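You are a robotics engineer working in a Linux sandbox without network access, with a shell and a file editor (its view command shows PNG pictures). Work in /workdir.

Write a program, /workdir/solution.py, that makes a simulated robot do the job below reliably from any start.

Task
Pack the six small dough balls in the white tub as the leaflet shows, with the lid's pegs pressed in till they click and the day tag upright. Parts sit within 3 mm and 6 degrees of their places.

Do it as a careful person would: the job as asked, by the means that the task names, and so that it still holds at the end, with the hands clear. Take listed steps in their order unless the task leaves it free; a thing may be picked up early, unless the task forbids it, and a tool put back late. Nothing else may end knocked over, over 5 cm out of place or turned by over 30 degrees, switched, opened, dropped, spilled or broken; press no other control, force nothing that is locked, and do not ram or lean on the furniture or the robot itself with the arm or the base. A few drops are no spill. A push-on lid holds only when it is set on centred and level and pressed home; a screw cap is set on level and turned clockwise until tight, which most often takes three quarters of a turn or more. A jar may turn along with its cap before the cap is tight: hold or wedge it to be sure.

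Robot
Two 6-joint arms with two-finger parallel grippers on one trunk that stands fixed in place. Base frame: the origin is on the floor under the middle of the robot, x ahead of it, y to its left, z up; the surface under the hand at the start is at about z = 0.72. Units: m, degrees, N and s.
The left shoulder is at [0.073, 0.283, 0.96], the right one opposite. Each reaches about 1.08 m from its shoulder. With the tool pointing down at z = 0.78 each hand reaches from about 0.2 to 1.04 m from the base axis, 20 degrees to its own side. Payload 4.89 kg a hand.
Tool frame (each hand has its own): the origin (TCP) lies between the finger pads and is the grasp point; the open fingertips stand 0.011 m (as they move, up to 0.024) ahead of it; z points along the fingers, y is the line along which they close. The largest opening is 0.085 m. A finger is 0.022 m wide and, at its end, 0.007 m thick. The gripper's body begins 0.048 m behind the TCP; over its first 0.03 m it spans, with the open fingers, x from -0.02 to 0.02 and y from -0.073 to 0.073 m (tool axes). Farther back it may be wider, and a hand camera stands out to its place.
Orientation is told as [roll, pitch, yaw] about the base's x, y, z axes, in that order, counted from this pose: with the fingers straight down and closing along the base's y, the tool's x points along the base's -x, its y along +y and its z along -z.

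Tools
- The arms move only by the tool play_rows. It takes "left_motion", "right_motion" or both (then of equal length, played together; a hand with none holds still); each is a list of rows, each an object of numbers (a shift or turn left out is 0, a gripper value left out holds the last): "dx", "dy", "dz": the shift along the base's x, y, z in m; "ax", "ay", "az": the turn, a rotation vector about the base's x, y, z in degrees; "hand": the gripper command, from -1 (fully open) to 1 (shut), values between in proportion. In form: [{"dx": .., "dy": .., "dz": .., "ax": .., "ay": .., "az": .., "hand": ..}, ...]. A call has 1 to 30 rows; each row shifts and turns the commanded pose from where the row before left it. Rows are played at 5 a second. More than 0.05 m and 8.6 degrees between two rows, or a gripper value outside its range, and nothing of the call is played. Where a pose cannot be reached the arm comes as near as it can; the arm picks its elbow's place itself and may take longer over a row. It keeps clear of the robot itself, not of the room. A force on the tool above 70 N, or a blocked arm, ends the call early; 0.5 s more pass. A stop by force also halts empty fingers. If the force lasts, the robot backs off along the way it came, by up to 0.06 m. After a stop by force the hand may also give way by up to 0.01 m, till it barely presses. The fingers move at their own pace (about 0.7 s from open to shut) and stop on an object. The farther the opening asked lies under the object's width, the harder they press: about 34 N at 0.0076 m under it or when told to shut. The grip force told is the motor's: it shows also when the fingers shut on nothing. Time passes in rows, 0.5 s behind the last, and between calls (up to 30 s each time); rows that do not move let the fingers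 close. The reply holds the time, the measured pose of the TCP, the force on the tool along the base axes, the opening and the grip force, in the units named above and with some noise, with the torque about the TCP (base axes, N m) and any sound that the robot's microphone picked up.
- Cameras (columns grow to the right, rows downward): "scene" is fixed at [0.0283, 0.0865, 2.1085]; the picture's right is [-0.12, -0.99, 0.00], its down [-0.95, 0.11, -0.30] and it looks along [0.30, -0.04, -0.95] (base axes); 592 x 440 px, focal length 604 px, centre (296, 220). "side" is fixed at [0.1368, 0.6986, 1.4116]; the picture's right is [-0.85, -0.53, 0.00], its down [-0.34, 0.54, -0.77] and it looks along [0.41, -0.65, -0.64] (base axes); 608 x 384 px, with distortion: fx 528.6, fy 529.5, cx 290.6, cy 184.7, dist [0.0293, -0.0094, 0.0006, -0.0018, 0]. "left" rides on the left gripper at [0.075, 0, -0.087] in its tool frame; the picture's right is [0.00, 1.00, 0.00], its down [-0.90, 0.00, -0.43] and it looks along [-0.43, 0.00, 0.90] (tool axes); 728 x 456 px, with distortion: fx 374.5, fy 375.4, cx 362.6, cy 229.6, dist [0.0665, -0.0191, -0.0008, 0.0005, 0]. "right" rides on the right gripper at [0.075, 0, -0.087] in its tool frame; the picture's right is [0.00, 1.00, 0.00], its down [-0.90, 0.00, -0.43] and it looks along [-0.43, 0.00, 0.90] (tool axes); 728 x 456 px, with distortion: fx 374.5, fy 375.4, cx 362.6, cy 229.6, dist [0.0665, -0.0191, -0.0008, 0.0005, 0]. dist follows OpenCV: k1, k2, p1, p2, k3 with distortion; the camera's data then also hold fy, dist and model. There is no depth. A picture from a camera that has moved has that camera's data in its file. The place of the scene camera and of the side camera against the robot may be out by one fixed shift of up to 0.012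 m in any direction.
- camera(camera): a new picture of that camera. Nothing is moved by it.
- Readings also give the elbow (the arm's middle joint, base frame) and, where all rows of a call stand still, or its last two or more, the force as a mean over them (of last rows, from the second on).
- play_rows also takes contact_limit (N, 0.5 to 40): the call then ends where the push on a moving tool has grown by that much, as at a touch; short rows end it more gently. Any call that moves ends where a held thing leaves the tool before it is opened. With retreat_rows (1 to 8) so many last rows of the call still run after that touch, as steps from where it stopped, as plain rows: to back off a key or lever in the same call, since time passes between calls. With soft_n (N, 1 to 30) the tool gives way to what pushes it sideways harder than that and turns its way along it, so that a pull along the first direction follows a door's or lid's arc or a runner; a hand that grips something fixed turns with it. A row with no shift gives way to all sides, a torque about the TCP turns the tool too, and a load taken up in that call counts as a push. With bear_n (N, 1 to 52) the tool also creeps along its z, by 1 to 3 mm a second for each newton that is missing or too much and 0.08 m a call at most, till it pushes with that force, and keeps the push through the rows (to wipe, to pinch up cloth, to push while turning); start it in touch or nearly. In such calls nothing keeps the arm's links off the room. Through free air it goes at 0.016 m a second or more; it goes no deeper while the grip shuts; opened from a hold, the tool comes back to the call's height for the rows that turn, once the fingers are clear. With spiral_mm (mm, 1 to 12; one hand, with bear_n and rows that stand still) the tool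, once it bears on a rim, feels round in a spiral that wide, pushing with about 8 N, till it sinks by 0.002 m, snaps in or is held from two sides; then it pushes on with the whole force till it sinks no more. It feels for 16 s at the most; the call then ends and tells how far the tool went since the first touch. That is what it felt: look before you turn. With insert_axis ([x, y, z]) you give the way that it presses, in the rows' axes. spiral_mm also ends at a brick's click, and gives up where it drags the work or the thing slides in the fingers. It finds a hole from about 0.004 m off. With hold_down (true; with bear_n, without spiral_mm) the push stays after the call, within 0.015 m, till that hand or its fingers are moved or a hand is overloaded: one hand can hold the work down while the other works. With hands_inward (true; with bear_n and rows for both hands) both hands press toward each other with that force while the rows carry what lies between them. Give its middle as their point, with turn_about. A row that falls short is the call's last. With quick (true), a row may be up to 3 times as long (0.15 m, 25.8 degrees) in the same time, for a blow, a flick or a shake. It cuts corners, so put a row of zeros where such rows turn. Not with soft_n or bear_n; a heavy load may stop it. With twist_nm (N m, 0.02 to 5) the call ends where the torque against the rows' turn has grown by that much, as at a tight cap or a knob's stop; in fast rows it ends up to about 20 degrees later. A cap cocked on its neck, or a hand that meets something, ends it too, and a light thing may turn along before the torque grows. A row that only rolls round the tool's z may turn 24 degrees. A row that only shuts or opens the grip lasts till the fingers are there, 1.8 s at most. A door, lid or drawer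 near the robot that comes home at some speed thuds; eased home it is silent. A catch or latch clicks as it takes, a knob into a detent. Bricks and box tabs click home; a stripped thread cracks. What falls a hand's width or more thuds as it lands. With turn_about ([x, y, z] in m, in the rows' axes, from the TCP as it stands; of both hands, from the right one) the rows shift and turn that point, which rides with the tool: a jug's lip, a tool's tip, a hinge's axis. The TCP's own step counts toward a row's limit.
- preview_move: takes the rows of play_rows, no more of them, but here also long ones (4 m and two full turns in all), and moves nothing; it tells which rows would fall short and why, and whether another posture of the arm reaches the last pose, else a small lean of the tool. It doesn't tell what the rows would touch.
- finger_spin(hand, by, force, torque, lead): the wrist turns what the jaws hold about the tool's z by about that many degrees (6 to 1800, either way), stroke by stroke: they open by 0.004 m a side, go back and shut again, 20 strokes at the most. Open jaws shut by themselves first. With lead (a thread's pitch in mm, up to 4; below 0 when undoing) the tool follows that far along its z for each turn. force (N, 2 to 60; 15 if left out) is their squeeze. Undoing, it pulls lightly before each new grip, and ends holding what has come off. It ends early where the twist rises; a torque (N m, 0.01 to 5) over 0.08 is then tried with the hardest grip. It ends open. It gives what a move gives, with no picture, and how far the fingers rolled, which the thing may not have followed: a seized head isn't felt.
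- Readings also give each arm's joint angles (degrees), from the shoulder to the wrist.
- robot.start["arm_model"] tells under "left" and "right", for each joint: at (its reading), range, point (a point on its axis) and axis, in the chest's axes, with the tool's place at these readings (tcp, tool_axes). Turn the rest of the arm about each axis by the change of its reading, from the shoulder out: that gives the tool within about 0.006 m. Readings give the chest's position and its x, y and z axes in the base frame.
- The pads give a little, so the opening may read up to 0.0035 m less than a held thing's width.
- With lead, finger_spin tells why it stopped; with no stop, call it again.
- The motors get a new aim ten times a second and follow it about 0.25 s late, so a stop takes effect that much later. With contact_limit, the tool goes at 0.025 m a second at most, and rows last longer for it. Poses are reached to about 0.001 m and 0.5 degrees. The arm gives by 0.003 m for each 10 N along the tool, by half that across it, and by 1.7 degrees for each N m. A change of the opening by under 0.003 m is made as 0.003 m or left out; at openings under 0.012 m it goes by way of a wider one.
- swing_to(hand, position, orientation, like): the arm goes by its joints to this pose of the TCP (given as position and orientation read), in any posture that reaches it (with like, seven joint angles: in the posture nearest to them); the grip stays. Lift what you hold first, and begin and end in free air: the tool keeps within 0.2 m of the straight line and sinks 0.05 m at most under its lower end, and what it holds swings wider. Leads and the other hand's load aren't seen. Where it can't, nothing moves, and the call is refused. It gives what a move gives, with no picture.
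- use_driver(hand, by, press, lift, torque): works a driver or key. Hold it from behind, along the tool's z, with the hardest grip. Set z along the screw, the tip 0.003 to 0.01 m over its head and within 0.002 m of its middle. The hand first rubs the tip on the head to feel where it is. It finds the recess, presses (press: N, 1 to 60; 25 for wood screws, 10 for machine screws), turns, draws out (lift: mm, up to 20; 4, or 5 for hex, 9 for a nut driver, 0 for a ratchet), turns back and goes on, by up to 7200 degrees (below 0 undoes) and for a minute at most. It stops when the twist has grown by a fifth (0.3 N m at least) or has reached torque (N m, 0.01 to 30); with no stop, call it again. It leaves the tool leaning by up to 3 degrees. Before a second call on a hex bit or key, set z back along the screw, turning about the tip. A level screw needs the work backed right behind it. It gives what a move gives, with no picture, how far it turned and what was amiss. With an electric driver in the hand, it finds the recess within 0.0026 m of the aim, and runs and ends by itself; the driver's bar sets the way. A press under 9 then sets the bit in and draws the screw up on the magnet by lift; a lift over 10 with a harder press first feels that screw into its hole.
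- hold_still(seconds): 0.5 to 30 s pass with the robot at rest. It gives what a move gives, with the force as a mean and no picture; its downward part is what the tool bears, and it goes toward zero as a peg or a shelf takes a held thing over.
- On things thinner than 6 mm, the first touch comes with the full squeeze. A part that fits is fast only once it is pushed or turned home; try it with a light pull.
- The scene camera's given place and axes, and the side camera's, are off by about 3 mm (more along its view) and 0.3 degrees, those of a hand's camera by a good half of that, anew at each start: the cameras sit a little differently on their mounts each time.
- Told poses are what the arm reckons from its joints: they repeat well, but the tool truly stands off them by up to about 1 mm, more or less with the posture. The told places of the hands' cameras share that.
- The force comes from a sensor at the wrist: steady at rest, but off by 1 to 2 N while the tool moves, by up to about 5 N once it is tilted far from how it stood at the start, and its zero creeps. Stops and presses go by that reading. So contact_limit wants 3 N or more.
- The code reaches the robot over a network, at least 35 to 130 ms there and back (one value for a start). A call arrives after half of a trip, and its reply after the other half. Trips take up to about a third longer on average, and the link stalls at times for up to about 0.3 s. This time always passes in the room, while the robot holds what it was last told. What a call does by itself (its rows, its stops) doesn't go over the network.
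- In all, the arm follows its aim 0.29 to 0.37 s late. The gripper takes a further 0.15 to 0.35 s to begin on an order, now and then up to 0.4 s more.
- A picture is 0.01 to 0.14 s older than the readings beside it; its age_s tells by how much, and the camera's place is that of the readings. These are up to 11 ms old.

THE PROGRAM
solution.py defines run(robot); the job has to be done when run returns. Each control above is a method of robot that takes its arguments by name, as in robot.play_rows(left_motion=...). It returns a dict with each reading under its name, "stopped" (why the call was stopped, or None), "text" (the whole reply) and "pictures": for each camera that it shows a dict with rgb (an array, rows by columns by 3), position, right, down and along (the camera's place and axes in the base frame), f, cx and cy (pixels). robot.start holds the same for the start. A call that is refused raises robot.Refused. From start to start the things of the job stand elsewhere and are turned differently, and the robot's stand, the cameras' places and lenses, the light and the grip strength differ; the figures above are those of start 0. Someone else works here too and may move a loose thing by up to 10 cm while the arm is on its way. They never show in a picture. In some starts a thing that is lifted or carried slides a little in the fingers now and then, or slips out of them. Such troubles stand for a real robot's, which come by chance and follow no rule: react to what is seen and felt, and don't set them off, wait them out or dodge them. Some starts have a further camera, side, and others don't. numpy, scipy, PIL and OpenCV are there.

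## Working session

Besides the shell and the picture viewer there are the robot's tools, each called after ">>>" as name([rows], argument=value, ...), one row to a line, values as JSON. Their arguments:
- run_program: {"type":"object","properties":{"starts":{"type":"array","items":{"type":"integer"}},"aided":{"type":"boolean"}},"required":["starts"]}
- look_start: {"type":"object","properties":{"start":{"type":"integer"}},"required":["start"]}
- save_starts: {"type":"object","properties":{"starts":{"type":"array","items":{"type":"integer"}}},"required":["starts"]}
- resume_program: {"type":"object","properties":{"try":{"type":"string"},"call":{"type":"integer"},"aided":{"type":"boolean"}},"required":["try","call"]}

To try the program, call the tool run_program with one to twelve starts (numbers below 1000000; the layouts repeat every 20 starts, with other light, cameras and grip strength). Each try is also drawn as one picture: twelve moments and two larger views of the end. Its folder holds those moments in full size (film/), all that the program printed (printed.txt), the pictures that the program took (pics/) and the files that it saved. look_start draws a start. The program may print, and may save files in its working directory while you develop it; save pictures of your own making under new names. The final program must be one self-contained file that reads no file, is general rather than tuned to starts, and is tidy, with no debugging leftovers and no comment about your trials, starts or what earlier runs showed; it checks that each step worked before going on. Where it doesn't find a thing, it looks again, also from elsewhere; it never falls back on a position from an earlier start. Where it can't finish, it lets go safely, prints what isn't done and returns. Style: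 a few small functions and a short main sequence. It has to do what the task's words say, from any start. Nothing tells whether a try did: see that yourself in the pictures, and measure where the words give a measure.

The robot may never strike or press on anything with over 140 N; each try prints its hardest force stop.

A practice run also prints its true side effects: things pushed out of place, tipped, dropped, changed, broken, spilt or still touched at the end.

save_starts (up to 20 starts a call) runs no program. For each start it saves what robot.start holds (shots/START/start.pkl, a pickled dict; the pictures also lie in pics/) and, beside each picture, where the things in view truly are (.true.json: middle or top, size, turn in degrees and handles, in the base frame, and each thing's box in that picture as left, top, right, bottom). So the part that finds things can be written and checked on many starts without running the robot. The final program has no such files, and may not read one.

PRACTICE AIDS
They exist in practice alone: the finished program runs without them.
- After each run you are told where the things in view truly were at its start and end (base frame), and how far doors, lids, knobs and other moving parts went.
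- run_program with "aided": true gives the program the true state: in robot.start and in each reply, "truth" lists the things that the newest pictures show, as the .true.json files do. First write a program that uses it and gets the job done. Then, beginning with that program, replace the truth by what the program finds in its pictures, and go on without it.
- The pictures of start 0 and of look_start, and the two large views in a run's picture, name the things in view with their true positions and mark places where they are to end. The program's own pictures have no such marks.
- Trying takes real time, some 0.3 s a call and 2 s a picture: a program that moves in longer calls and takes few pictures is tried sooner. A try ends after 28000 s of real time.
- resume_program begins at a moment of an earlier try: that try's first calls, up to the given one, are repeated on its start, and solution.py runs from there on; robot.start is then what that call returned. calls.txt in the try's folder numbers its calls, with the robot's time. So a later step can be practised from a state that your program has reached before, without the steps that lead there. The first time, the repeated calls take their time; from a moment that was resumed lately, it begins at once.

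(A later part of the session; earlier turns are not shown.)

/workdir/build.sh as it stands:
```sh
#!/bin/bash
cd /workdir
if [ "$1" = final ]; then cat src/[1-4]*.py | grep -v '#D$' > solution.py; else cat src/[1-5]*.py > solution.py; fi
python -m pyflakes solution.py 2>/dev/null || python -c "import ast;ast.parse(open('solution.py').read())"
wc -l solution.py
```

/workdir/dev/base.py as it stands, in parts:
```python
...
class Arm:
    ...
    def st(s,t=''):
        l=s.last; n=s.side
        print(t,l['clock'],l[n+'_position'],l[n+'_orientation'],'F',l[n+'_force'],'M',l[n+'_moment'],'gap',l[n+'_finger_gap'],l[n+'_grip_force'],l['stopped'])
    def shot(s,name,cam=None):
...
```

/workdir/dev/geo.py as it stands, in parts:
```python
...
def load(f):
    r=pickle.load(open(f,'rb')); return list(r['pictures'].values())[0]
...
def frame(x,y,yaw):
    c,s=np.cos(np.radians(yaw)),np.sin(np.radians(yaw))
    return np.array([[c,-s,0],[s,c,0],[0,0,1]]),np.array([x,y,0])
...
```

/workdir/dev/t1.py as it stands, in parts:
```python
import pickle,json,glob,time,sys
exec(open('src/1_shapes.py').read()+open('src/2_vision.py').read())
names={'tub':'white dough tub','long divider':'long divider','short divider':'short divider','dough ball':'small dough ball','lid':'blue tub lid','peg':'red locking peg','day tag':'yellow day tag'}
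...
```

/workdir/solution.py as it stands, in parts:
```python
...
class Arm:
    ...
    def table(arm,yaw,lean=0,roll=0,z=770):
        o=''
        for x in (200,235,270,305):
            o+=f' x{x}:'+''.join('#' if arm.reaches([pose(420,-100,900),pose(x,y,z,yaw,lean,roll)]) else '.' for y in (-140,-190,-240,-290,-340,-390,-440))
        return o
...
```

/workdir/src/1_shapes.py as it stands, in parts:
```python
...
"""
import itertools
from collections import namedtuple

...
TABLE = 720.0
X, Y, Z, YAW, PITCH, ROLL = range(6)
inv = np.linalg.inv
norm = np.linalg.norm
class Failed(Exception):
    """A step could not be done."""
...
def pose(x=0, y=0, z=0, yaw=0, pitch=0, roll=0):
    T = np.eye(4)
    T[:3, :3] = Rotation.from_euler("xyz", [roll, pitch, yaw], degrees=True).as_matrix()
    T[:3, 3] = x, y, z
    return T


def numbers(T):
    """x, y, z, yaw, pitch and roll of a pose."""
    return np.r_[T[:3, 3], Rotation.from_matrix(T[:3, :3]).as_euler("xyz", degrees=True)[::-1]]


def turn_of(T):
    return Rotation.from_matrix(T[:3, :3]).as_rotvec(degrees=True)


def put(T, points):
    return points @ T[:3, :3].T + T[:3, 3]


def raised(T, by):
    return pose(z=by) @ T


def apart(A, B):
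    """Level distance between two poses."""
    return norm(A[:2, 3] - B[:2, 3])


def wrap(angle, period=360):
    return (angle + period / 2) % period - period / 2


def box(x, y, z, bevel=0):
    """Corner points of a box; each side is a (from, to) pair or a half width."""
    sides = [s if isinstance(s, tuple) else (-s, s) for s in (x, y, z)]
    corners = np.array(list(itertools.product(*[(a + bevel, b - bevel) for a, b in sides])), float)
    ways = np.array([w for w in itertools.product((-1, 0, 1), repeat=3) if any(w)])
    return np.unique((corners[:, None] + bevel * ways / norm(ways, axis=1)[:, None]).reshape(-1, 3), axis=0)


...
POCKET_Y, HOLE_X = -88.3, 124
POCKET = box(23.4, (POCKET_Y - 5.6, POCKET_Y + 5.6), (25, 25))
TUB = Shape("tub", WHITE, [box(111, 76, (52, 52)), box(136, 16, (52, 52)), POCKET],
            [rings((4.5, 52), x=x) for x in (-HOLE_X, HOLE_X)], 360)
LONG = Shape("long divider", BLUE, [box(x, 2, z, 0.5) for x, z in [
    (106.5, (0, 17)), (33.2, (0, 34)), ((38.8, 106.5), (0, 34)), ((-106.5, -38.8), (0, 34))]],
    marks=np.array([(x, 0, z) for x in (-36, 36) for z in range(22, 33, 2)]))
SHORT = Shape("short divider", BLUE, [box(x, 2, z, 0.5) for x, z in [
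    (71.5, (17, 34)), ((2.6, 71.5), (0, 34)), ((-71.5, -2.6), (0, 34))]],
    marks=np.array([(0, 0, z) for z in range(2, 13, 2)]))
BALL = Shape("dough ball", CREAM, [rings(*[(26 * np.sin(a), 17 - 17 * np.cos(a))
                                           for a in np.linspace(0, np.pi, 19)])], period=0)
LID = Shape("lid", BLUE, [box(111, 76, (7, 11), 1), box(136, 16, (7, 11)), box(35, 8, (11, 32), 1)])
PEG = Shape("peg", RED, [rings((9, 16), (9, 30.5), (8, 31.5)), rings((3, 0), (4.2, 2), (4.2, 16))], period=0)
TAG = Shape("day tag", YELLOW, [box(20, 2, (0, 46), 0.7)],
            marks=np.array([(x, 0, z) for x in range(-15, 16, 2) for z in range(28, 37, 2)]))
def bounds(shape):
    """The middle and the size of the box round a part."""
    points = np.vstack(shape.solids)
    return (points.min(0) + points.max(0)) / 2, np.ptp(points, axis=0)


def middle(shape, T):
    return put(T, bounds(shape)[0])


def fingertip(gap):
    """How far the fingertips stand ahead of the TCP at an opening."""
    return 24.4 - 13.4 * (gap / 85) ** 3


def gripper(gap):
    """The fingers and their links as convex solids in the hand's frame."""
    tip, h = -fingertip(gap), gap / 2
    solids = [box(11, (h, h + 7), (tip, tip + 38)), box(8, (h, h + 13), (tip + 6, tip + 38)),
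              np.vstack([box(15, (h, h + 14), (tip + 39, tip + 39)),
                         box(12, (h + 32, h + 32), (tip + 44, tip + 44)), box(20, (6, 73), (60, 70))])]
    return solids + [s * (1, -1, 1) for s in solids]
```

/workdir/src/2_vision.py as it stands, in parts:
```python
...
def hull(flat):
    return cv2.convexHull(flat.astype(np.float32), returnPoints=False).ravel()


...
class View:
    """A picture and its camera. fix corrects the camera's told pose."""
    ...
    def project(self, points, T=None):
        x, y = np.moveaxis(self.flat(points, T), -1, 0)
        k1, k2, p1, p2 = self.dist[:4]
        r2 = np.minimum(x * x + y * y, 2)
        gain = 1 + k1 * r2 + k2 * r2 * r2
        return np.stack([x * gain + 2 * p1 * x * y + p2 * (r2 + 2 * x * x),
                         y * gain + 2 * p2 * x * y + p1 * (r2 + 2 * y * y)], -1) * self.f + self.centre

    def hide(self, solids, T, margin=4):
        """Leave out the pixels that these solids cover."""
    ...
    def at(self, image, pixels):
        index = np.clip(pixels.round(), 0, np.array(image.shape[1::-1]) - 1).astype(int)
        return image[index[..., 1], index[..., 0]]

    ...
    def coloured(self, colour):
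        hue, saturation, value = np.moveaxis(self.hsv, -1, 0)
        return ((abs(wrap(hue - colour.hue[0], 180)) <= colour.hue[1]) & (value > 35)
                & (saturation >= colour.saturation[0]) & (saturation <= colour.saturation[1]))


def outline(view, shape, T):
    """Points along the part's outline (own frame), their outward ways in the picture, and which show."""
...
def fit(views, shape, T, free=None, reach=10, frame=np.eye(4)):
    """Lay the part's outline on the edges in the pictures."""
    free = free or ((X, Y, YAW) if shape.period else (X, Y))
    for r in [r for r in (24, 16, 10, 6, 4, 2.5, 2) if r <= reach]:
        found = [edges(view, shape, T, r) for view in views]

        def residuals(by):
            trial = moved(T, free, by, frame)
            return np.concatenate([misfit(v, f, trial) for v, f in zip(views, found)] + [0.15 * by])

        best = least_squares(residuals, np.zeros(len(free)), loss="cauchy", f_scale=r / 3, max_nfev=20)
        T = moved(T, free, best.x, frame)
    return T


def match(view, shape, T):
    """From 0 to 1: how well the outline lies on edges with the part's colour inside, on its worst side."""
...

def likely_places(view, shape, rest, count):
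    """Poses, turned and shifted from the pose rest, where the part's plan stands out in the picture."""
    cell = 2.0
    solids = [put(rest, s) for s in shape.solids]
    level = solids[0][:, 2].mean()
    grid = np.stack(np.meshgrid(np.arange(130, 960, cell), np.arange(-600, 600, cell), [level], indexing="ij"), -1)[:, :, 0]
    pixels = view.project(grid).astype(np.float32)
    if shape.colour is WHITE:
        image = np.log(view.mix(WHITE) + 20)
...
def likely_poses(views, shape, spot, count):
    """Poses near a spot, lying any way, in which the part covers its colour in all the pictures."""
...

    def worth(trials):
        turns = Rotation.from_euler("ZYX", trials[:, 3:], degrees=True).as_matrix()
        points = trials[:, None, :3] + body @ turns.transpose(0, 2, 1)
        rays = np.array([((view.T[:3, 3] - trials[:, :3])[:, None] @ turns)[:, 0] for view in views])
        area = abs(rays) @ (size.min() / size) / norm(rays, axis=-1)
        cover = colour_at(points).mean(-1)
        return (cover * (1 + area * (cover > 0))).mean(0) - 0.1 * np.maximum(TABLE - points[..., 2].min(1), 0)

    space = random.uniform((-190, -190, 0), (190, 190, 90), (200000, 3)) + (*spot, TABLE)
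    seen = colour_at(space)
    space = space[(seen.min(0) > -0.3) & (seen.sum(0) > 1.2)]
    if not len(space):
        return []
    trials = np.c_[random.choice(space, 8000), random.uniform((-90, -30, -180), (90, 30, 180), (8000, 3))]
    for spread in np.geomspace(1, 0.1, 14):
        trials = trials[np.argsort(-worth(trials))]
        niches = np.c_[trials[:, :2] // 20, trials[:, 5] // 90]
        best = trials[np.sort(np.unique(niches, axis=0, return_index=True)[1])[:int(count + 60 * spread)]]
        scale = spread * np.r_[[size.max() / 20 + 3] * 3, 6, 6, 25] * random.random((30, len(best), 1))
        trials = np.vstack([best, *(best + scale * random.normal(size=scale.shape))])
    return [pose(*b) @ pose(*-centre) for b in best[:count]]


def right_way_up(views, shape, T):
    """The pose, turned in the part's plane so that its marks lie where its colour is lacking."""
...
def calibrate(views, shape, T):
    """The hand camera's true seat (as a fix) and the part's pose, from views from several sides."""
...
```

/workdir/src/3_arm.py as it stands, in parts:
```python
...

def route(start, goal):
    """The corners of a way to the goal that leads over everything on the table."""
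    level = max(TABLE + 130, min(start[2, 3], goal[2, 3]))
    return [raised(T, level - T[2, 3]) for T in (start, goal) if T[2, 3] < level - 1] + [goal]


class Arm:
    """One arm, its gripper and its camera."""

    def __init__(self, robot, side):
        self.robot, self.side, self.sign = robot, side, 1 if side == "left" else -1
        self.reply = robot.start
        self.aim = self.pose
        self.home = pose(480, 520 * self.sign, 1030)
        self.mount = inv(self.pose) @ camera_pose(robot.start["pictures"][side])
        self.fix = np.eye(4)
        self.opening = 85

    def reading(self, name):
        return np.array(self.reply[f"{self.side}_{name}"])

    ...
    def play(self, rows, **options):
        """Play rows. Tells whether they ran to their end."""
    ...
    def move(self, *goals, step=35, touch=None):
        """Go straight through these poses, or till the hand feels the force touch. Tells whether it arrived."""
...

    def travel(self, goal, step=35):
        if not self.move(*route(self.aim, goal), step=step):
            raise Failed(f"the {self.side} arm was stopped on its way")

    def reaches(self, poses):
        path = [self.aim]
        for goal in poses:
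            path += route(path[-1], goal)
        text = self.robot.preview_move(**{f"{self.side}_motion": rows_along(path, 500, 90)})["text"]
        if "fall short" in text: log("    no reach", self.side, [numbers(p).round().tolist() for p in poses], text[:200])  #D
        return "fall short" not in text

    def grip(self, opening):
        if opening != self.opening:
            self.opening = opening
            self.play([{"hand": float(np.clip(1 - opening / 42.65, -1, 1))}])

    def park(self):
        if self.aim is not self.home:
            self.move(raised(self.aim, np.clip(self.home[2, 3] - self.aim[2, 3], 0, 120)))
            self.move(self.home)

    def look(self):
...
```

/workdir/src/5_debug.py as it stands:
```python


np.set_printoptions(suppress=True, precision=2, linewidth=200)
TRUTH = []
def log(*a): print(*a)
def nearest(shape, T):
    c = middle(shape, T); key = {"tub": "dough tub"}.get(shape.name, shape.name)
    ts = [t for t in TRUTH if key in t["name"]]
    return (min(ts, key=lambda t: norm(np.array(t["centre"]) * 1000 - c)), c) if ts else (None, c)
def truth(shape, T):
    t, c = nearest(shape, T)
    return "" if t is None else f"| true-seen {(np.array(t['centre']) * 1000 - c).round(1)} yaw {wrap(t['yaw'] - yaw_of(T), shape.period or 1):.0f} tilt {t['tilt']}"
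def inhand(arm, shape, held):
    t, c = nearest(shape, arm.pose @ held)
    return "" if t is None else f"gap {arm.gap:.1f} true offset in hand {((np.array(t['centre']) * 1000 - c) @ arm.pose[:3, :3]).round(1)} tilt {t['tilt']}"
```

```bash
cd /workdir; python - <<'E'
s=open('src/2_vision.py').read()
s=s.replace('''    def worth(trials):''','''    def worth(trials, spread):''')
s=s.replace('''        area = abs(rays) @ (size.min() / size) / norm(rays, axis=-1)
''','''        area = abs(rays) @ (size.min() / size) * 300 ** 2 / norm(rays, axis=-1) ** 3
''').replace("cover * (1 + area * (cover > 0))","cover * (spread + area * (cover > 0))").replace("-worth(trials)","-worth(trials, spread)")
s=s.replace('''def likely_places(''','''def score(views, shape, T):
    """The match in the two pictures that show the part best."""
    return np.mean(sorted(match(view, shape, T) for view in views)[-2:])


def shows_there(view, shape, T):
    """Whether the part's colour fills most of its outline."""
    points, ways, shown = outline(view, shape, T)
    inside = view.project(put(T, points[shown])) - 4 * ways[shown]
    return view.at(view.coloured(shape.colour), inside).sum() >= 0.5 * len(inside)


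def likely_places(''')
open('src/2_vision.py','w').write(s)
s=open('src/1_shapes.py').read()
s=s.replace('''def put(T''','''def yaw_of(T):
    return np.degrees(np.arctan2(T[1, 0], T[0, 0]))


def tilt_of(T):
    return np.degrees(np.arccos(np.clip(T[2, 2], -1, 1)))


def put(T''')
open('src/1_shapes.py','w').write(s)
s=open('src/3_arm.py').read()
a=s.index('def route('); b=s.index('class Arm')
s=s[:a]+'''def route(start, goal):
    """The corners of a way to the goal that leads over everything on the table."""
    level = max(TABLE + 130, min(start[2, 3], goal[2, 3]))
    return [raised(T, level - T[2, 3]) for T in (start, goal) if T[2, 3] < level - 1] + [goal]


'''+s[b:]
s=s.replace("self.home = pose(480, 520 * self.sign, 1030)","self.home = pose(430, 600 * self.sign, 1050)")
a=s.index('    def travel('); b=s.index('    def reaches')
s=s[:a]+'''    def go(self, *goals, step=35):
        if not self.move(*goals, step=step):
            raise Failed(f"the {self.side} arm was stopped on its way")

    def travel(self, goal):
        self.go(*route(self.aim, goal))

    def feel(self, start, goal, touch):
        """Go by start to the goal, feeling for what is in the way. Returns the distance that is left."""
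        if self.move(start, step=5, touch=touch):
            self.move(pose(*(self.aim - self.pose)[:2, 3]) @ goal, step=3, touch=touch)
        log("    felt", numbers(self.pose).round(1), (self.pose - goal)[:3, 3].round(1), self.reading("force"))  #D
        way = (start - goal)[:3, 3]
        return (self.pose - goal)[:3, 3] @ way / norm(way)

    def strain(self, T):
        """How awkward a hand pose is for this arm."""
        x, y = put(T, np.array([0, 0, 250]))[:2] - (73, 283 * self.sign)
        twist = abs(yaw_of(T) - np.degrees(np.arctan2(y, x)))
        return tilt_of(T) + 0.1 * twist + 3 * max(twist - 145, 0) + 0.5 * max(270 - np.hypot(x, y), 0)

'''+s[b:]
s=s.replace('''            self.play([{"hand": float(np.clip(1 - opening / 42.65, -1, 1))}])
''','''            row = {"hand": float(np.clip(1 - opening / 42.65, -1, 1))}
            if not self.play([row]):
                self.play([row, {}])
''')
s=s.replace('''text[:200])''','''text[28:130])''')
s=s.replace("self.opening = 85\n","self.opening = 85\n        self.took = None\n")
open('src/3_arm.py','w').write(s)
E
cat > src/4_job.py <<'E'
# ---------------------------------------------------------------- how the parts are held

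# hand: the hand's pose in the part's frame. width: the part's, between the pads.
# wide, tight, loose: the openings to come with, to hold and to let go. risk: how much less sure it is.
Grip = namedtuple("Grip", "hand width wide tight loose risk")


def grip_at(tips, width, risk=0, room=12):
    """A firm grip, given by the pose of the fingertips in the part's frame."""
    return Grip(tips @ pose(z=fingertip(width)), width, width + room, 0, width + 8, risk)


def by_faces(xs, z, leans):
    return [grip_at(pose(x, 0, z, 0, lean), 4, risk=abs(x + 1) / 3) for x in xs for lean in leans]


def by_edges(xs):
    """Grips across a divider that lies flat or aslant."""
    return [grip_at(pose(x, 0, 17, 0, 0, slant - 90) @ pose(0, 0, -17 * sin - depth, spin),
                    34 * np.sqrt(1 - sin ** 2) + 4 * sin, risk=abs(x) / 4 + 1.5 * abs(slant) + 3 * (6 - depth))
            for x in xs for slant in (-36, -24, -12, 0, 12, 24, 36) for sin in [abs(np.sin(np.radians(slant)))]
            for depth in (6, 1.3) for spin in (0, 180)]


def by_sides(z, width, depths):
    """Grips across a peg or tag that has fallen over."""
    return [grip_at(pose(0, 0, z, 90, lean) @ pose(0, 0, -depth, spin), width, risk=-depth)
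            for lean in (60, 90, 110, 135) for depth in depths for spin in (0, 180)]


# rest: its height as it is laid out. sunk: how much of it its holder or seat hides. holder: what it stands in.
# entry: the height over its seat at which it is still free. touch: the force that tells that it is blocked.
# grips: those that can put it in its place. pickups: those after which the other hand has to take it over.
Part = namedtuple("Part", "shape rest sunk holder entry touch grips pickups")
RACK = [box(85, 32, (0, 0)), box((46, 64), 9, (12, 12)), box((-64, -46), 9, (12, 12))]
LONG_DIVIDER = Part(LONG, 6, -1, RACK, 50, 10, by_faces((0, -15, 15, -55, 55, -82, 82), 14, (0, -20, 20)),
                    by_edges((-90, -65, -45, -20, 20, 45, 65, 90)) + by_faces((-60, -20, 20, 60), 18, (135, 225)))
SHORT_DIVIDER = Part(SHORT, 6, -1, RACK, 50, 10, by_faces((-20, 20, -35, 35, -49, 49), 14, (0, -20, 20)),
                     by_edges((-58, -44, -28, 0, 28, 44, 58)) + by_faces((-50, -28, 28, 50), 18, (135, 225)))
DOUGH_BALL = Part(BALL, 4, -1, [], 50, 4,
                  [Grip(pose(0, 0, 33.5, yaw), 46, 66, 45, 54, 0) for yaw in (45,)], [])
TUB_LID = Part(LID, 0, -1, [], 12, 10, [grip_at(pose(z=14), 16, room=14)], [])
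LOCKING_PEG = Part(PEG, 5, 15, [box(20, 20, (1, 1)), box(10, 10, (13, 13))], 19, 8,
                   [grip_at(pose(z=18.7), 18), grip_at(pose(-6, 0, 23.5, 0, 30), 18)], by_sides(2, 8.5, (7, 3)))
DAY_TAG = Part(TAG, 5, 17, [box(26, 20, (1, 1)), box(24, 6, (13, 13))], 19, 8,
               [grip_at(pose(0, -4, 27, 90), 40), grip_at(pose(0, -9.5, 35.5, 90, 30), 40)], by_sides(11, 40, (6, 1.3)))

# The leaflet's steps: each part and its place in the tub's frame.
STEPS = [(LONG_DIVIDER, pose(z=4)),
         *[(SHORT_DIVIDER, pose(x, 0, 4, 90)) for x in (36, -36)],
         *[(DOUGH_BALL, pose(x, y, 4)) for x in (72, 0, -72) for y in (37, -37)],
         (TUB_LID, pose(z=45)),
         *[(LOCKING_PEG, pose(x, 0, 40)) for x in (-HOLE_X, HOLE_X)],
         (DAY_TAG, pose(0, POCKET_Y, 9))]

# What the fingers have to keep clear of: floor, pocket, walls, lugs, ribs and the leaflet's slope behind the tub.
ROUND_THE_TUB = [box(111, 76, (4, 4)), POCKET,
                 *[solid * (x, y, 1) for x in (1, -1) for y in (1, -1) for solid in (
                     box(111, (72, 76), (52, 52)), box((107, 111), 76, (52, 52)), box((111, 136), 16, (52, 52)),
                     box((30, 42), (64, 72), (34, 34)), box((99, 107), 6, (34, 34)))],
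                 *[box(230, (100 + 0.7 * z, 300), (z, z)) for z in range(10, 250, 10)]]


def twins(shape):
    """The turns of a part about its own upright that change nothing."""
    return [pose(yaw=yaw) for yaw in range(0, 360, shape.period or 90)]


def socketed(part):
    return part.shape._replace(sunk=part.sunk)


# ---------------------------------------------------------------- keeping track of the table

class Job:
    """The two arms and what they know of the table."""

    def __init__(self, robot):
        self.robot = robot
        self.arms = [Arm(robot, "right"), Arm(robot, "left")]
        self.arm = self.arms[0]
        self.tub = pose(550, 0, TABLE)
        self.cover = TUB, pose()
        self.todo, self.seated, self.loose, self.fixtures = list(STEPS), [], [], []

    @property
    def other(self):
        return self.arms[self.arm is self.arms[0]]

    def parts(self):
        """The parts whose poses are known."""
        return [(part, self.tub @ place) for part, place in self.seated] + self.loose

    def arms_for(self, T):
        aside = T[1, 3] - self.tub[1, 3]
        return sorted(self.arms, key=lambda arm: -arm.sign * aside - 300 * (arm is self.arm))

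    def use(self, arm):
        self.arm = arm
        self.other.park()

    def views(self, options, arms=None):
        """Pictures from the first set of poses that an arm reaches, with the known parts left out."""
        for arm in arms or self.arms_for(options[0][0]):
            self.use(arm)
            for poses in filter(arm.reaches, options):
                arm.travel(poses[0])
                arm.grip(85)
                views = [arm.look()]
                for T in poses[1:]:
                    arm.go(T)
                    views.append(arm.look())
                return views
        return []

    def leave_out(self, views, shape):
        """Hide the known parts that have this one's colour."""
        for view, (part, T) in itertools.product(views, self.parts()):
            if part.shape.colour is shape.colour:
                view.hide(part.shape.solids, T, margin=2)

    def heights(self):
        """The height of what stands on the table, by the mm."""
        solids = self.fixtures + [put(self.tub, solid) for solid in ROUND_THE_TUB]
        solids += [put(T, solid) for part, T in self.parts() for solid in part.shape.solids]
        grid = np.full((1300, 1800), TABLE, np.float32)
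        for solid in sorted(solids, key=lambda s: s[:, 2].max()):
            flat = solid[:, 1::-1] + (900, 0)
            cv2.fillConvexPoly(grid, flat[hull(flat)].round().astype(np.int32), solid[:, 2].max())
        return grid


def viewpoint(point, height, yaw, angle, aside=0, lean=0):
    """The hand pose whose camera, height above the point, sees it at this angle from the vertical."""
    camera = pose(*point, yaw) @ pose(-height * np.tan(np.radians(angle)), aside, height, 0, -lean)
    return camera @ pose(75, 0, -87.5)


def settle(views, shape, T, reach):
    """Fit a part that may lie any way."""
    free = range(6) if shape.period else (X, Y, Z) if shape is BALL else (X, Y, Z, PITCH, ROLL)
    T = fit(views, shape, right_way_up(views, shape, T), free, reach, pose(*bounds(shape)[0]))
    return right_way_up(views, shape, T)


def upright_ones(views, shape, rest, count):
    """Scores and poses of what looks like the part standing at this height, the best first."""
    seeds = [T for view in views[-2:] for T in likely_places(view, shape, pose(z=TABLE + rest), count)]
    poses = [fit(views, shape, T, reach=16 if len(views) > 1 else 4) for T in seeds]
    found = sorted(((score(views, shape, T), T) for T in poses), key=lambda c: -c[0])
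    log("  upright", shape.name, [(round(m, 2), *numbers(T)[[0, 1, 3]].round().astype(int).tolist()) for m, T in found[:8] if m > 0.15])  #D
    return found


def fallen_ones(views, shape, spot):
    """Scores and poses of what looks like the part lying near a spot, the best first."""
    seeds = [T if shape is not BALL else pose(*middle(BALL, T) - bounds(BALL)[0])
             for T in likely_poses(views, shape, spot, 10)]
    found = sorted(((score(views, shape, T), T) for T in (settle(views, shape, T, 10) for T in seeds)),
                   key=lambda c: -c[0])
    log("  fallen", shape.name, [(round(m, 2), *np.r_[middle(shape, T), numbers(T)[3:]].round().astype(int).tolist()) for m, T in found[:3]])  #D
    return found


def look_over(job, spot):
    """Three pictures of the table round a spot."""
    return job.views([[viewpoint((*spot, TABLE), 340, yaw, angle - back, aside) for angle, aside in ((26, 0), (9, -70), (9, 70))]
                      for yaw, back in ((0, 0), (0, 12), (90, 0), (-90, 0))])


def places_to_look(job, shape, rest, near):
    """The spot given, those that the scene camera suggests, and then all over the table."""
    if near is not None:
        yield near
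    for arm in job.arms:
        arm.park()
    scene = View(job.robot.camera(camera="scene")["pictures"]["scene"])
    job.leave_out([scene], shape)
    yield from [T[:2, 3] for _, T in upright_ones([scene], shape, rest, 8) if apart(T, job.tub) < 520][:2]
    yield from sorted(itertools.product((300, 480, 660), (-300, 0, 300)), key=lambda p: norm(p - job.tub[:2, 3]))


def survey(job, wanted, spot):
    """Note the parts that stand round a spot, and a wanted one that has fallen there."""
    views = look_over(job, spot)
    job.loose = [(part, T) for part, T in job.loose if not views or norm(T[:2, 3] - spot) > 170]
    for part in (TUB_LID, LONG_DIVIDER, SHORT_DIVIDER, DOUGH_BALL, LOCKING_PEG, DAY_TAG) if views else ():
        job.leave_out(views, part.shape)
        missing = sum(p is part for p, _ in job.todo) - sum(p is part for p, _ in job.loose)
        for value, T in upright_ones(views, socketed(part), part.rest, missing + 2) if missing > 0 else ():
            if value > 0.45 and norm(T[:2, 3] - spot) < 230 and all(apart(T, P) > 25 for p, P in job.loose if p is part):
                job.loose.append((part, T))
                if apart(T, job.tub) > 110:
                    job.fixtures += [put(T, solid) for solid in part.holder]
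    job.leave_out(views, wanted.shape)
    job.loose.sort(key=lambda known: norm(known[1][:2, 3] - spot))
    job.loose[:0] = [(wanted, T) for value, T in (fallen_ones(views, wanted.shape, spot) if views else [])[:1] if value > 0.3]


def inspect(job, part, T):
    """The part's pose from two close pictures, if it is there."""
    point, size = middle(part.shape, T), bounds(part.shape)[1]
    height = max(130 + 0.62 * size[0], TABLE + 200 - point[2])
    across = wrap(yaw_of(T) + 90, 180)
    angles = (32, 16) if size[1] < 5 else (22, 4)
    views = job.views([[viewpoint(point, height, yaw, angle, aside) for angle, aside in zip(angles, (15, -15))]
                       for yaw in (across, *sorted(wrap(across + np.array([45, -45, 90, -90, 180])), key=abs))])
    job.leave_out(views, part.shape)
    shape = socketed(part) if tilt_of(T) < 8 else part.shape
    if not views:
        return None
    T = settle(views, shape, fit(views, shape, T, (X, Y, Z), 16), 6)
    log("  inspect", shape.name, numbers(T).round(1), [round(match(view, shape, T), 2) for view in views], truth(shape, T))  #D
    if score(views, shape, T) < 0.3:
        return None
    if tilt_of(T) < 6 and abs(T[2, 3] - TABLE - part.rest) < 2.5:
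        T = fit(views, shape, pose(*T[:2, 3], TABLE + part.rest, yaw_of(T)), reach=6)
    return T


def find(job, part, near):
    """The pose of a part of this kind that isn't yet known to be in its place."""
    spots = places_to_look(job, socketed(part), part.rest, near)
    while True:
        known = [number for number, (p, _) in enumerate(job.loose) if p is part]
        if known:
            T = inspect(job, part, job.loose.pop(known[0])[1])
            if T is not None:
                return T
        elif (spot := next(spots, None)) is not None:
            survey(job, part, spot)
        else:
            raise Failed(f"no {part.shape.name} is to be seen")


def find_tub(job, near=None):
    shape, place = job.cover
    for spot in places_to_look(job, shape, place[2, 3], near):
        views = look_over(job, spot)
        for value, T in upright_ones(views, shape, place[2, 3], 3)[:1]:
            if value > 0.45:
                job.tub = min((T @ twin @ inv(place) for twin in twins(shape)),
                              key=lambda P: abs(wrap(yaw_of(P) - yaw_of(job.tub))))
                return
    raise Failed("the tub is not to be seen")


def calibrate_cameras(job):
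    """Learn from the tub how each hand's camera sits."""
    for arm in (job.other, job.arm):
        over = [pose(*job.tub[:2, 3], TABLE + height, yaw) @ pose(x, y) for height, yaw, x, y in
                [(190, 0, 0, 0), (150, -90, 0, 0), (130, 0, 20, 50), (130, 0, 20, -50), (150, 90, 0, 0)]]
        if views := job.views([over], [arm]):
            arm.fix, job.tub = calibrate(views, TUB, job.tub)
        log("calibrated", arm.side, numbers(arm.fix).round(2), numbers(job.tub).round(2))  #D


def track_tub(job, view):
    """Bring the tub's pose up to date from a picture."""
    shape, place = job.cover
    T = fit([view], shape, job.tub @ place, reach=10)
    log("  tub", numbers(inv(job.tub @ place) @ T)[[0, 1, 3]].round(2), round(match(view, shape, T), 2))  #D
    if match(view, shape, T) < 0.3:
        raise Failed("the tub is not where it was")
    job.tub = T @ inv(place)


# ---------------------------------------------------------------- planning a grip

def clearance(heights, hand, grip, opening):
    """How far the gripper stays above what is on the table."""
    points = put(hand @ pose(z=fingertip(opening) - fingertip(grip.width)), gripper_points(round(opening)))
    x, y = np.clip(points[:, :2].round() + (0, 900), 0, np.array(heights.shape) - 1).astype(int).T
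    return (points[:, 2] - heights[x, y]).min()


def handovers(job, part, held, giver):
    """Ways to pass a part to the other hand, the easiest first: strain, the part's pose and the taker's grip."""
    taker, ways = job.arms[giver is job.arms[0]], []
    centre, size = bounds(part.shape)
    for grip, twin in itertools.product([grip for grip in part.grips if tilt_of(grip.hand) < 1], twins(part.shape)):
        a, b = inv(held @ twin), grip.hand
        tips, cameras = (norm((a - b) @ point) for point in ((0, 0, -24, 1), (-75, 0, 87, 1)))
        if tips > min(44, 0.33 * size.max()) and cameras > 90 and -0.75 < a[:3, 2] @ b[:3, 2] < 0.55:
            up, side = (way / norm(way) for way in (a[:3, 2] + b[:3, 2], (a[:3, 2] - b[:3, 2]) * giver.sign))
            between = pose()
            between[:3, :3] = np.cross(side, up), side, up
            for yaw in (0, -30, 30):
                T = pose(max(job.tub[0, 3] - 60, 470), 0, TABLE + 150, yaw) @ between @ pose(*-centre)
                ways.append((giver.strain(T @ a) + taker.strain(T @ b) + grip.risk + abs(yaw) / 2, T, T @ a, grip))
    return sorted(ways, key=lambda way: way[0])


def seat_for(job, part, place, grip, heights):
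    """The part's place, turned so that it suits the working arm and this grip, and the strain there."""
    def strain(seat):
        hand = job.tub @ seat @ grip.hand
        return job.arm.strain(hand) + 500 * (part is not DOUGH_BALL and clearance(heights, hand, grip, grip.loose) < 0)

    return min(((strain(place @ twin), place @ twin) for twin in twins(part.shape)), key=lambda s: s[0])


def plan(job, part, T, place):
    """Choose an arm and a grip. Returns the grip and the part's pose as the grip counts it."""
    heights = job.heights()
    roomy = cv2.dilate(heights, np.ones((9, 9), np.uint8))
    if not part.shape.period:
        T = pose(*T[:3, 3], yaw_of(job.tub)) if tilt_of(T) < 10 else T @ pose(yaw=np.degrees(np.arctan2(-T[2, 0], T[2, 1])))
    for arm in job.arms_for(T):
        job.use(arm)
        options = []
        for grip, twin in itertools.product(part.grips + part.pickups, twins(part.shape)):
            hand = T @ twin @ grip.hand
            if tilt_of(hand) > 50 or clearance(heights, hand, grip, grip.wide) < -0.8:
                continue
            if any(grip is g for g in part.grips):
                strain, seat = seat_for(job, part, place, grip, heights)
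                then = job.tub @ seat @ grip.hand
            else:
                strain, _, then, _ = [*handovers(job, part, inv(grip.hand), arm), (500, None, hand, None)][0]
            strain += arm.strain(hand) + grip.risk + 30 * (clearance(roomy, hand, grip, grip.wide) < -0.8)
            options.append((strain, grip, T @ twin, [hand @ pose(z=50), hand, then]))
        log("  options", arm.side, len(options), [(round(o[0]), numbers(o[1].hand).round().astype(int).tolist()) for o in sorted(options, key=lambda o: o[0])[:3]])  #D
        for strain, grip, P, poses in sorted(options, key=lambda option: option[0])[:10]:
            if strain < 500 and arm.reaches(poses):
                return grip, P
    raise Failed(f"no hand can get at the {part.shape.name}")


# ---------------------------------------------------------------- handling

def check_hold(arm, grip):
    if abs(arm.gap - grip.width) > 2.5 + 0.04 * grip.width or arm.reading("grip_force") < 0.6:
        log("    gap", arm.gap, grip.width, arm.reading("grip_force"))  #D
        raise Failed("it is not between the fingers")


def clear_of_all(job, part, hand, held):
    """The hand's pose, raised or lowered so that the part it holds passes over the tub."""
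    shape, place = job.cover
    lowest = put(hand @ held, np.vstack(part.shape.solids))[:, 2].min()
    return raised(hand, put(job.tub @ place, np.vstack(shape.solids))[:, 2].max() + 20 - lowest)


def pick(job, part, T, grip):
    """Take the part up. Returns its pose in the hand."""
    arm, shape = job.arm, socketed(part) if tilt_of(T) < 8 else part.shape
    arm.travel(T @ grip.hand @ pose(z=50))
    view = arm.look()
    job.leave_out([view], shape)
    free = (Y, YAW) if bounds(shape)[1][0] > 100 else (X, Y)
    seen = fit([view], shape, T, free, 10, grip.hand)
    log("  last look", numbers(inv(T @ grip.hand) @ seen @ grip.hand).round(2), round(match(view, shape, seen), 2), shows_there(view, shape, seen), truth(shape, seen))  #D
    if not shows_there(view, shape, seen):
        raise Failed("it is not where it was")
    hand = seen @ grip.hand
    arm.grip(grip.wide)
    if arm.feel(hand @ pose(z=20), hand, 5) > 3:
        job.fixtures += [put(arm.pose, solid[solid[:, 2] < 0]) for solid in gripper(grip.wide)[::3]]
        raise Failed("something is in the fingers' way")
    arm.grip(grip.tight)
    log("  gripped", arm.gap, arm.reading("grip_force"), arm.reading("force"))  #D
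    check_hold(arm, grip)
    arm.took = arm.aim
    offset = numbers(inv(hand) @ arm.pose)
    held = inv(grip.hand @ pose(offset[X], 0, offset[Z]))
    arm.go(raised(arm.aim, 20), step=8)
    arm.go(clear_of_all(job, part, arm.aim, held), step=20)
    check_hold(arm, grip)
    return held


def in_hand(arm, part, held, side_view, doubt=2.5):
    """The part's pose in the hand, measured afresh where it has slid by more than the doubt."""
    view = arm.look()
    T, corners = view.hand @ held, np.vstack(part.shape.solids)
    nearer = [s for s in gripper(arm.gap) if s[:, 1].mean() * put(inv(view.hand), side_view.T[:3, 3])[1] > 0]
    side_view.hide(nearer, view.hand, margin=3)
    free = (X, Z) if part is DOUGH_BALL else (X, Z, PITCH)
    seen = fit([view, side_view], part.shape, T, free, 16, inv(held) @ pose(z=-15))
    slide = norm(put(seen, corners) - put(T, corners), axis=1).max()
    log("  in hand", round(slide, 1), (inv(view.hand) @ np.r_[middle(part.shape, seen) - middle(part.shape, T), 0])[:3].round(1), numbers(inv(view.hand) @ seen @ inv(held))[4].round(1), [round(match(v, part.shape, seen), 2) for v in (view, side_view)], inhand(arm, part.shape, held))  #D
    return inv(view.hand) @ seen if slide > doubt else held


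def look_from_the_side(job, point):
    arm = job.other
    poses = ([viewpoint(point, 195, azimuth * arm.sign, 55, lean=lean)]
             for azimuth, lean in ((-45, 30), (-60, 30), (-75, 30), (-90, 30), (-110, 25)))
    for T, in filter(arm.reaches, poses):
        arm.travel(T)
        view = arm.look()
        arm.go(arm.home)
        return view


def hand_over(job, part, grip, held):
    """Pass the part to the other hand. Returns that hand's grip and the part's pose in it."""
    giver, taker = job.arm, job.other
    for _, T, hand, new in handovers(job, part, held, giver)[:8]:
        if giver.reaches([hand]):
            giver.travel(hand)
            if taker.reaches([T @ new.hand @ pose(z=70), T @ new.hand]):
                break
    else:
        raise Failed("the hands can't meet")
    taker.travel(T @ new.hand @ pose(z=70))
    view = taker.look()
    check_hold(giver, grip)
    twin = inv(hand @ held) @ T
    T = giver.pose @ in_hand(giver, part, held, view, 0) @ twin
    taker.grip(new.wide + 4)
    if taker.feel(T @ new.hand @ pose(z=25), T @ new.hand, 5) > 3:
        taker.move(taker.aim @ pose(z=60))
        raise Failed("the other hand can't get at it")
    taker.grip(new.tight)
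    check_hold(taker, new)
    taker.took = pose(*giver.took[:3, 3], yaw_of(taker.aim))
    giver.grip(grip.loose + 4)
    giver.took = None
    giver.go(giver.aim @ pose(z=60), step=12)
    job.use(taker)
    return new, inv(new.hand)


def press(arm):
    """Push a peg on till it clicks."""
    for _ in range(14):
        arm.move(raised(arm.aim, -2))
        log("    press", round(arm.pose[2, 3], 1), arm.reading("force"))  #D
        if "heard: snap" in arm.reply["text"] or arm.reading("force")[2] > 45:
            break
    arm.move(arm.pose)


def put_in(job, part, place, grip, held):
    """Carry the part to its place, lower it in and let go."""
    arm = job.arm
    _, seat = seat_for(job, part, place, grip, job.heights())
    for doubt in (2.5, 0, 0):
        arm.go(clear_of_all(job, part, job.tub @ seat @ inv(held), held))
        check_hold(arm, grip)
        if side_view := look_from_the_side(job, middle(part.shape, arm.pose @ held)):
            held = in_hand(arm, part, held, side_view, doubt)
        if part is not TUB_LID:
            view = arm.look()
            view.hide(part.shape.solids, view.hand @ held, margin=8)
            track_tub(job, view)
        goal = job.tub @ seat @ inv(held)
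        arm.go(clear_of_all(job, part, goal, held), raised(goal, part.entry + 5), step=15)
        left = arm.feel(raised(goal, part.entry), raised(goal, 0.5 if part is DOUGH_BALL else -1), part.touch)
        check_hold(arm, grip)
        if left < (12.5 if part is LOCKING_PEG else 3.5):
            if part is LOCKING_PEG:
                press(arm)
            arm.grip(grip.loose)
            arm.took = None
            arm.move(raised(arm.aim, 45), step=10)
            return
    raise Failed("it doesn't go in")


def let_go(job):
    """Set down what a hand still holds, where it was taken from, and draw the hands back."""
    for arm in (job.other, job.arm):
        if arm.took is not None and arm.gap > max(arm.opening, 2) + 0.3:
            arm.move(*route(arm.aim, raised(arm.took, 60)))
            arm.feel(raised(arm.took, 25), arm.took, 4)
        arm.took = None
        if arm.aim is not arm.home:
            arm.grip(min(max(arm.opening, arm.gap + 8), 85))
            arm.move(arm.aim @ pose(z=50), step=15)


def sits(part, T, place):
    """Whether a part's pose is that of its place."""
    off = norm(middle(part.shape, T) - middle(part.shape, place))
    turn = min(norm(turn_of(inv(place @ twin) @ T)) for twin in twins(part.shape)) if part.shape.period else tilt_of(T)
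    log("  SITS?", put(inv(place), middle(part.shape, T)) - bounds(part.shape)[0], round(turn, 1)) if off < 20 else None  #D
    return off < 2.8 and turn < 6


def do_step(job):
    """Bring the next part to its place, and see that it sits there."""
    part, near = job.todo[0][0], None
    for attempt in range(6):
        T = find(job, part, near)
        free = [number for number, (p, _) in enumerate(job.todo) if p is part]
        number = min(free, key=lambda n: min(apart(job.tub @ job.todo[n][1], T), 25))
        place = job.todo[number][1]
        if sits(part, T, job.tub @ place):
            job.seated.append(job.todo.pop(number))
            if part is TUB_LID:
                job.cover = LID, inv(job.tub) @ pose(*T[:2, 3], TABLE + place[2, 3], yaw_of(T))
            return
        grip, T = plan(job, part, T, place)
        try:
            held = pick(job, part, T, grip)
            if not any(grip is g for g in part.grips):
                grip, held = hand_over(job, part, grip, held)
            put_in(job, part, place, grip, held)
            near = (job.tub @ place)[:2, 3]
            job.loose.insert(0, (part, job.tub @ place))
        except Failed as trouble:
            print(f"{part.shape.name}: {trouble}; looking again")
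            log("FAILED", trouble, numbers(job.arm.pose).round(), job.arm.reply["clock"])  #D
            let_go(job)
            near = job.arm.pose[:2, 3]
            if "tub" in str(trouble):
                find_tub(job, job.tub[:2, 3])
            survey(job, part, near)
    raise Failed(f"the {part.shape.name} doesn't get to its place")


def run(robot):
    job = Job(robot)
    try:
        find_tub(job)
        calibrate_cameras(job)
        while job.todo:
            log("STEP", job.todo[0][0].shape.name, job.arm.reply["clock"])  #D
            do_step(job)
        print("The tub is packed.")
    except (Failed, robot.Refused) as trouble:
        print(f"Stopped: {trouble}. Not in place:", ", ".join(part.shape.name for part, _ in job.todo))
        let_go(job)
    for arm in job.arms:
        arm.park()
E
python - <<'E'
s=open('/workdir/src/1_shapes.py').read()
s=s.replace('''    return solids + [s * (1, -1, 1) for s in solids]
''','''    return solids + [s * (1, -1, 1) for s in solids]


@functools.cache
def gripper_points(gap):
    """Points along the edges of the fingers, the gripper's body and its camera."""
    solids = gripper(gap) + [box(40, 40, (80, 250)), box((-100, -40), 22, (75, 110))]
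    return np.vstack([np.linspace(a, b, int(norm(a - b) / 3) + 2) for solid in solids
                      for a, b in itertools.combinations(solid, 2) if (a != b).sum() < 3 or len(solid) > 8])
''').replace("import itertools\n","import functools\nimport itertools\n")
open('/workdir/src/1_shapes.py','w').write(s)
s=open('/workdir/src/5_debug.py').read()
s=s.replace("def log(*a): print(*a)",'def log(*a):\n    with open("log.txt", "a") as f: print(*a, file=f)')
open('/workdir/src/5_debug.py','w').write(s)
E
./build.sh; cat > dev/t7.py <<'E'
import sys,pickle,time
exec(open('/workdir/solution.py').read())
def log(*a): print(*a)
class Rb:
    start=pickle.load(open('/workdir/shots/2/start.pkl','rb'))
Arm.park=lambda s:None; Arm.reaches=lambda s,p:True
job=Job(Rb); job.tub=pose(474,-4,720,-86.2)
print(len(gripper_points(16)))
def t(part,T,place):
    t0=time.time()
    try: g,P=plan(job,part,T,place); print(' ->',job.arm.side,numbers(P@g.hand).round(),round(time.time()-t0,1))
    except Failed as e: print(e)
L=pose(332.6,14,726,-86); S1=pose(296,12,726,-86); S2=pose(260,10,726,-86)
job.fixtures=[put(T,s) for T in (L,S1,S2) for s in RACK]; job.loose=[(SHORT_DIVIDER,S1),(SHORT_DIVIDER,S2)]
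t(LONG_DIVIDER,L,STEPS[0][1]); job.seated.append(STEPS[0]); job.loose.pop(0)
t(SHORT_DIVIDER,S1,STEPS[1][1]); job.loose=[]
t(SHORT_DIVIDER,pose(300,10,740,-60,0,90)@pose(z=-17),STEPS[1][1])
t(SHORT_DIVIDER,pose(300,150,722,-60,0,-90)@pose(z=-17),STEPS[1][1])
t(SHORT_DIVIDER,pose(300,150,729,-60,0,-70)@pose(z=-17),STEPS[1][1])
t(SHORT_DIVIDER,pose(300,150,737,-60,0,180)@pose(z=-17),STEPS[1][1])
t(DOUGH_BALL,pose(275,290,724),STEPS[3][1]); job.seated=STEPS[:9]
t(TUB_LID,pose(434,-247,720,-3),STEPS[9][1]); job.seated=STEPS[:10]
t(LOCKING_PEG,pose(236,-179,725),STEPS[10][1]); t(LOCKING_PEG,pose(436,-279,725),STEPS[10][1]); t(LOCKING_PEG,pose(243,-325,725),STEPS[11][1])
t(LOCKING_PEG,pose(400,-250,729,30,0,90)@pose(yaw=33),STEPS[11][1]); t(LOCKING_PEG,pose(400,-250,751.5,30,0,180),STEPS[11][1])
t(DAY_TAG,pose(238,-379,725,-96),STEPS[12][1]); t(DAY_TAG,pose(438,-379,725,-96),STEPS[12][1]); t(DAY_TAG,pose(400,-250,722,30,0,90),STEPS[12][1])
E
python dev/t7.py
```

```text
1080 solution.py
6324
  options right 34 [(11, [0, 0, 38, 0, 0, 0]), (15, [-15, 0, 38, 0, 0, 0]), (15, [15, 0, 38, 0, 0, 0])]
 -> right [333.  14. 764.  94.   0.   0.] 0.1
  options right 28 [(13, [-20, 0, 38, 0, 0, 0]), (14, [20, 0, 38, 0, 0, 0]), (18, [35, 0, 38, 0, 0, 0])]
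 -> right [297.  -8. 764.  94.   0.   0.] 0.0
  options right 34 [(116, [0, 18, 17, 180, 0, 90]), (126, [-28, 22, 17, 180, 0, 90]), (128, [28, 22, 17, 180, 0, 90])]
 -> right [300.  10. 758. 120.   0.   0.] 0.1
  options right 10 [(133, [28, 22, 17, 180, 0, 90]), (135, [0, 22, 17, 180, 0, 90]), (137, [44, 22, 17, 180, 0, 90])]
 -> right [286. 174. 744. -60.   0.  -0.] 0.1
  options right 10 [(148, [28, 18, 21, 180, 0, 78]), (150, [0, 18, 21, 180, 0, 78]), (152, [44, 18, 21, 180, 0, 78])]
 -> right [284. 173. 748. -60.  -0.   8.] 0.1
  options left 12 [(215, [11, 0, 1, 180, -45, 180]), (223, [33, 0, 1, 180, -45, 180]), (244, [-45, 0, 1, 180, -45, 180])]
 -> left [295. 159. 753. -60.  45.  -0.] 0.0
  options left 4 [(38, [0, 0, 34, 45, 0, 0]), (39, [0, 0, 34, 45, 0, 0]), (47, [0, 0, 34, 45, 0, 0])]
 -> left [275. 290. 758. -41.   0.   0.] 0.0
  options right 2 [(7, [0, 0, 38, 0, 0, 0]), (102, [0, 0, 38, 0, 0, 0])]
 -> right [ 434. -247.  758.   -3.    0.    0.] 0.0
  options right 8 [(45, [0, 0, 43, 0, 0, 0]), (49, [0, 0, 43, 0, 0, 0]), (54, [0, 0, 43, 0, 0, 0])]
 -> right [ 236. -179.  768.    4.    0.    0.] 0.0
  options right 8 [(5, [0, 0, 43, 0, 0, 0]), (13, [0, 0, 43, 0, 0, 0]), (14, [0, 0, 43, 0, 0, 0])]
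 -> right [ 436. -279.  768.    4.    0.    0.] 0.0
  options right 8 [(51, [0, 0, 43, 0, 0, 0]), (56, [0, 0, 43, 0, 0, 0]), (60, [0, 0, 43, 0, 0, 0])]
 -> right [ 243. -325.  768.    4.    0.    0.] 0.0
  options right 8 [(99, [0, 17, 2, 0, -90, -90]), (101, [0, 19, 13, -90, -60, 0]), (103, [0, 21, 2, 0, -90, -90])]
 -> right [ 401. -252.  746.  -60.    0.   -0.] 0.0
  options right 16 [(184, [0, 12, -10, 90, -45, 180]), (186, [0, 12, -10, 90, -45, 180]), (188, [0, 15, -13, 90, -45, 180])]
 -> right [ 411. -244.  762.   30.   45.   -0.] 0.0
  options right 4 [(48, [0, -4, 50, 90, 0, 0]), (64, [0, 2, 55, 90, 30, 0]), (238, [0, -4, 50, 90, 0, 0])]
 -> right [ 234. -379.  775.   -6.    0.    0.] 0.0
  options right 4 [(5, [0, -4, 50, 90, 0, 0]), (64, [0, 2, 55, 90, 30, 0]), (154, [0, -4, 50, 90, 0, 0])]
 -> right [ 434. -379.  775.   -6.    0.    0.] 0.0
  options right 2 [(113, [0, 22, 11, 0, -90, -90]), (510, [0, 22, 11, 0, 90, -90])]
 -> right [ 406. -260.  744.  -60.    0.   -0.] 0.0/workdir/dev/t7.py:11: UserWarning: Gimbal lock detected. Setting third angle to zero since it is not possible to uniquely determine all angles.
  try: g,P=plan(job,part,T,place); print(' ->',job.arm.side,numbers(P@g.hand).round(),round(time.time()-t0,1))
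```

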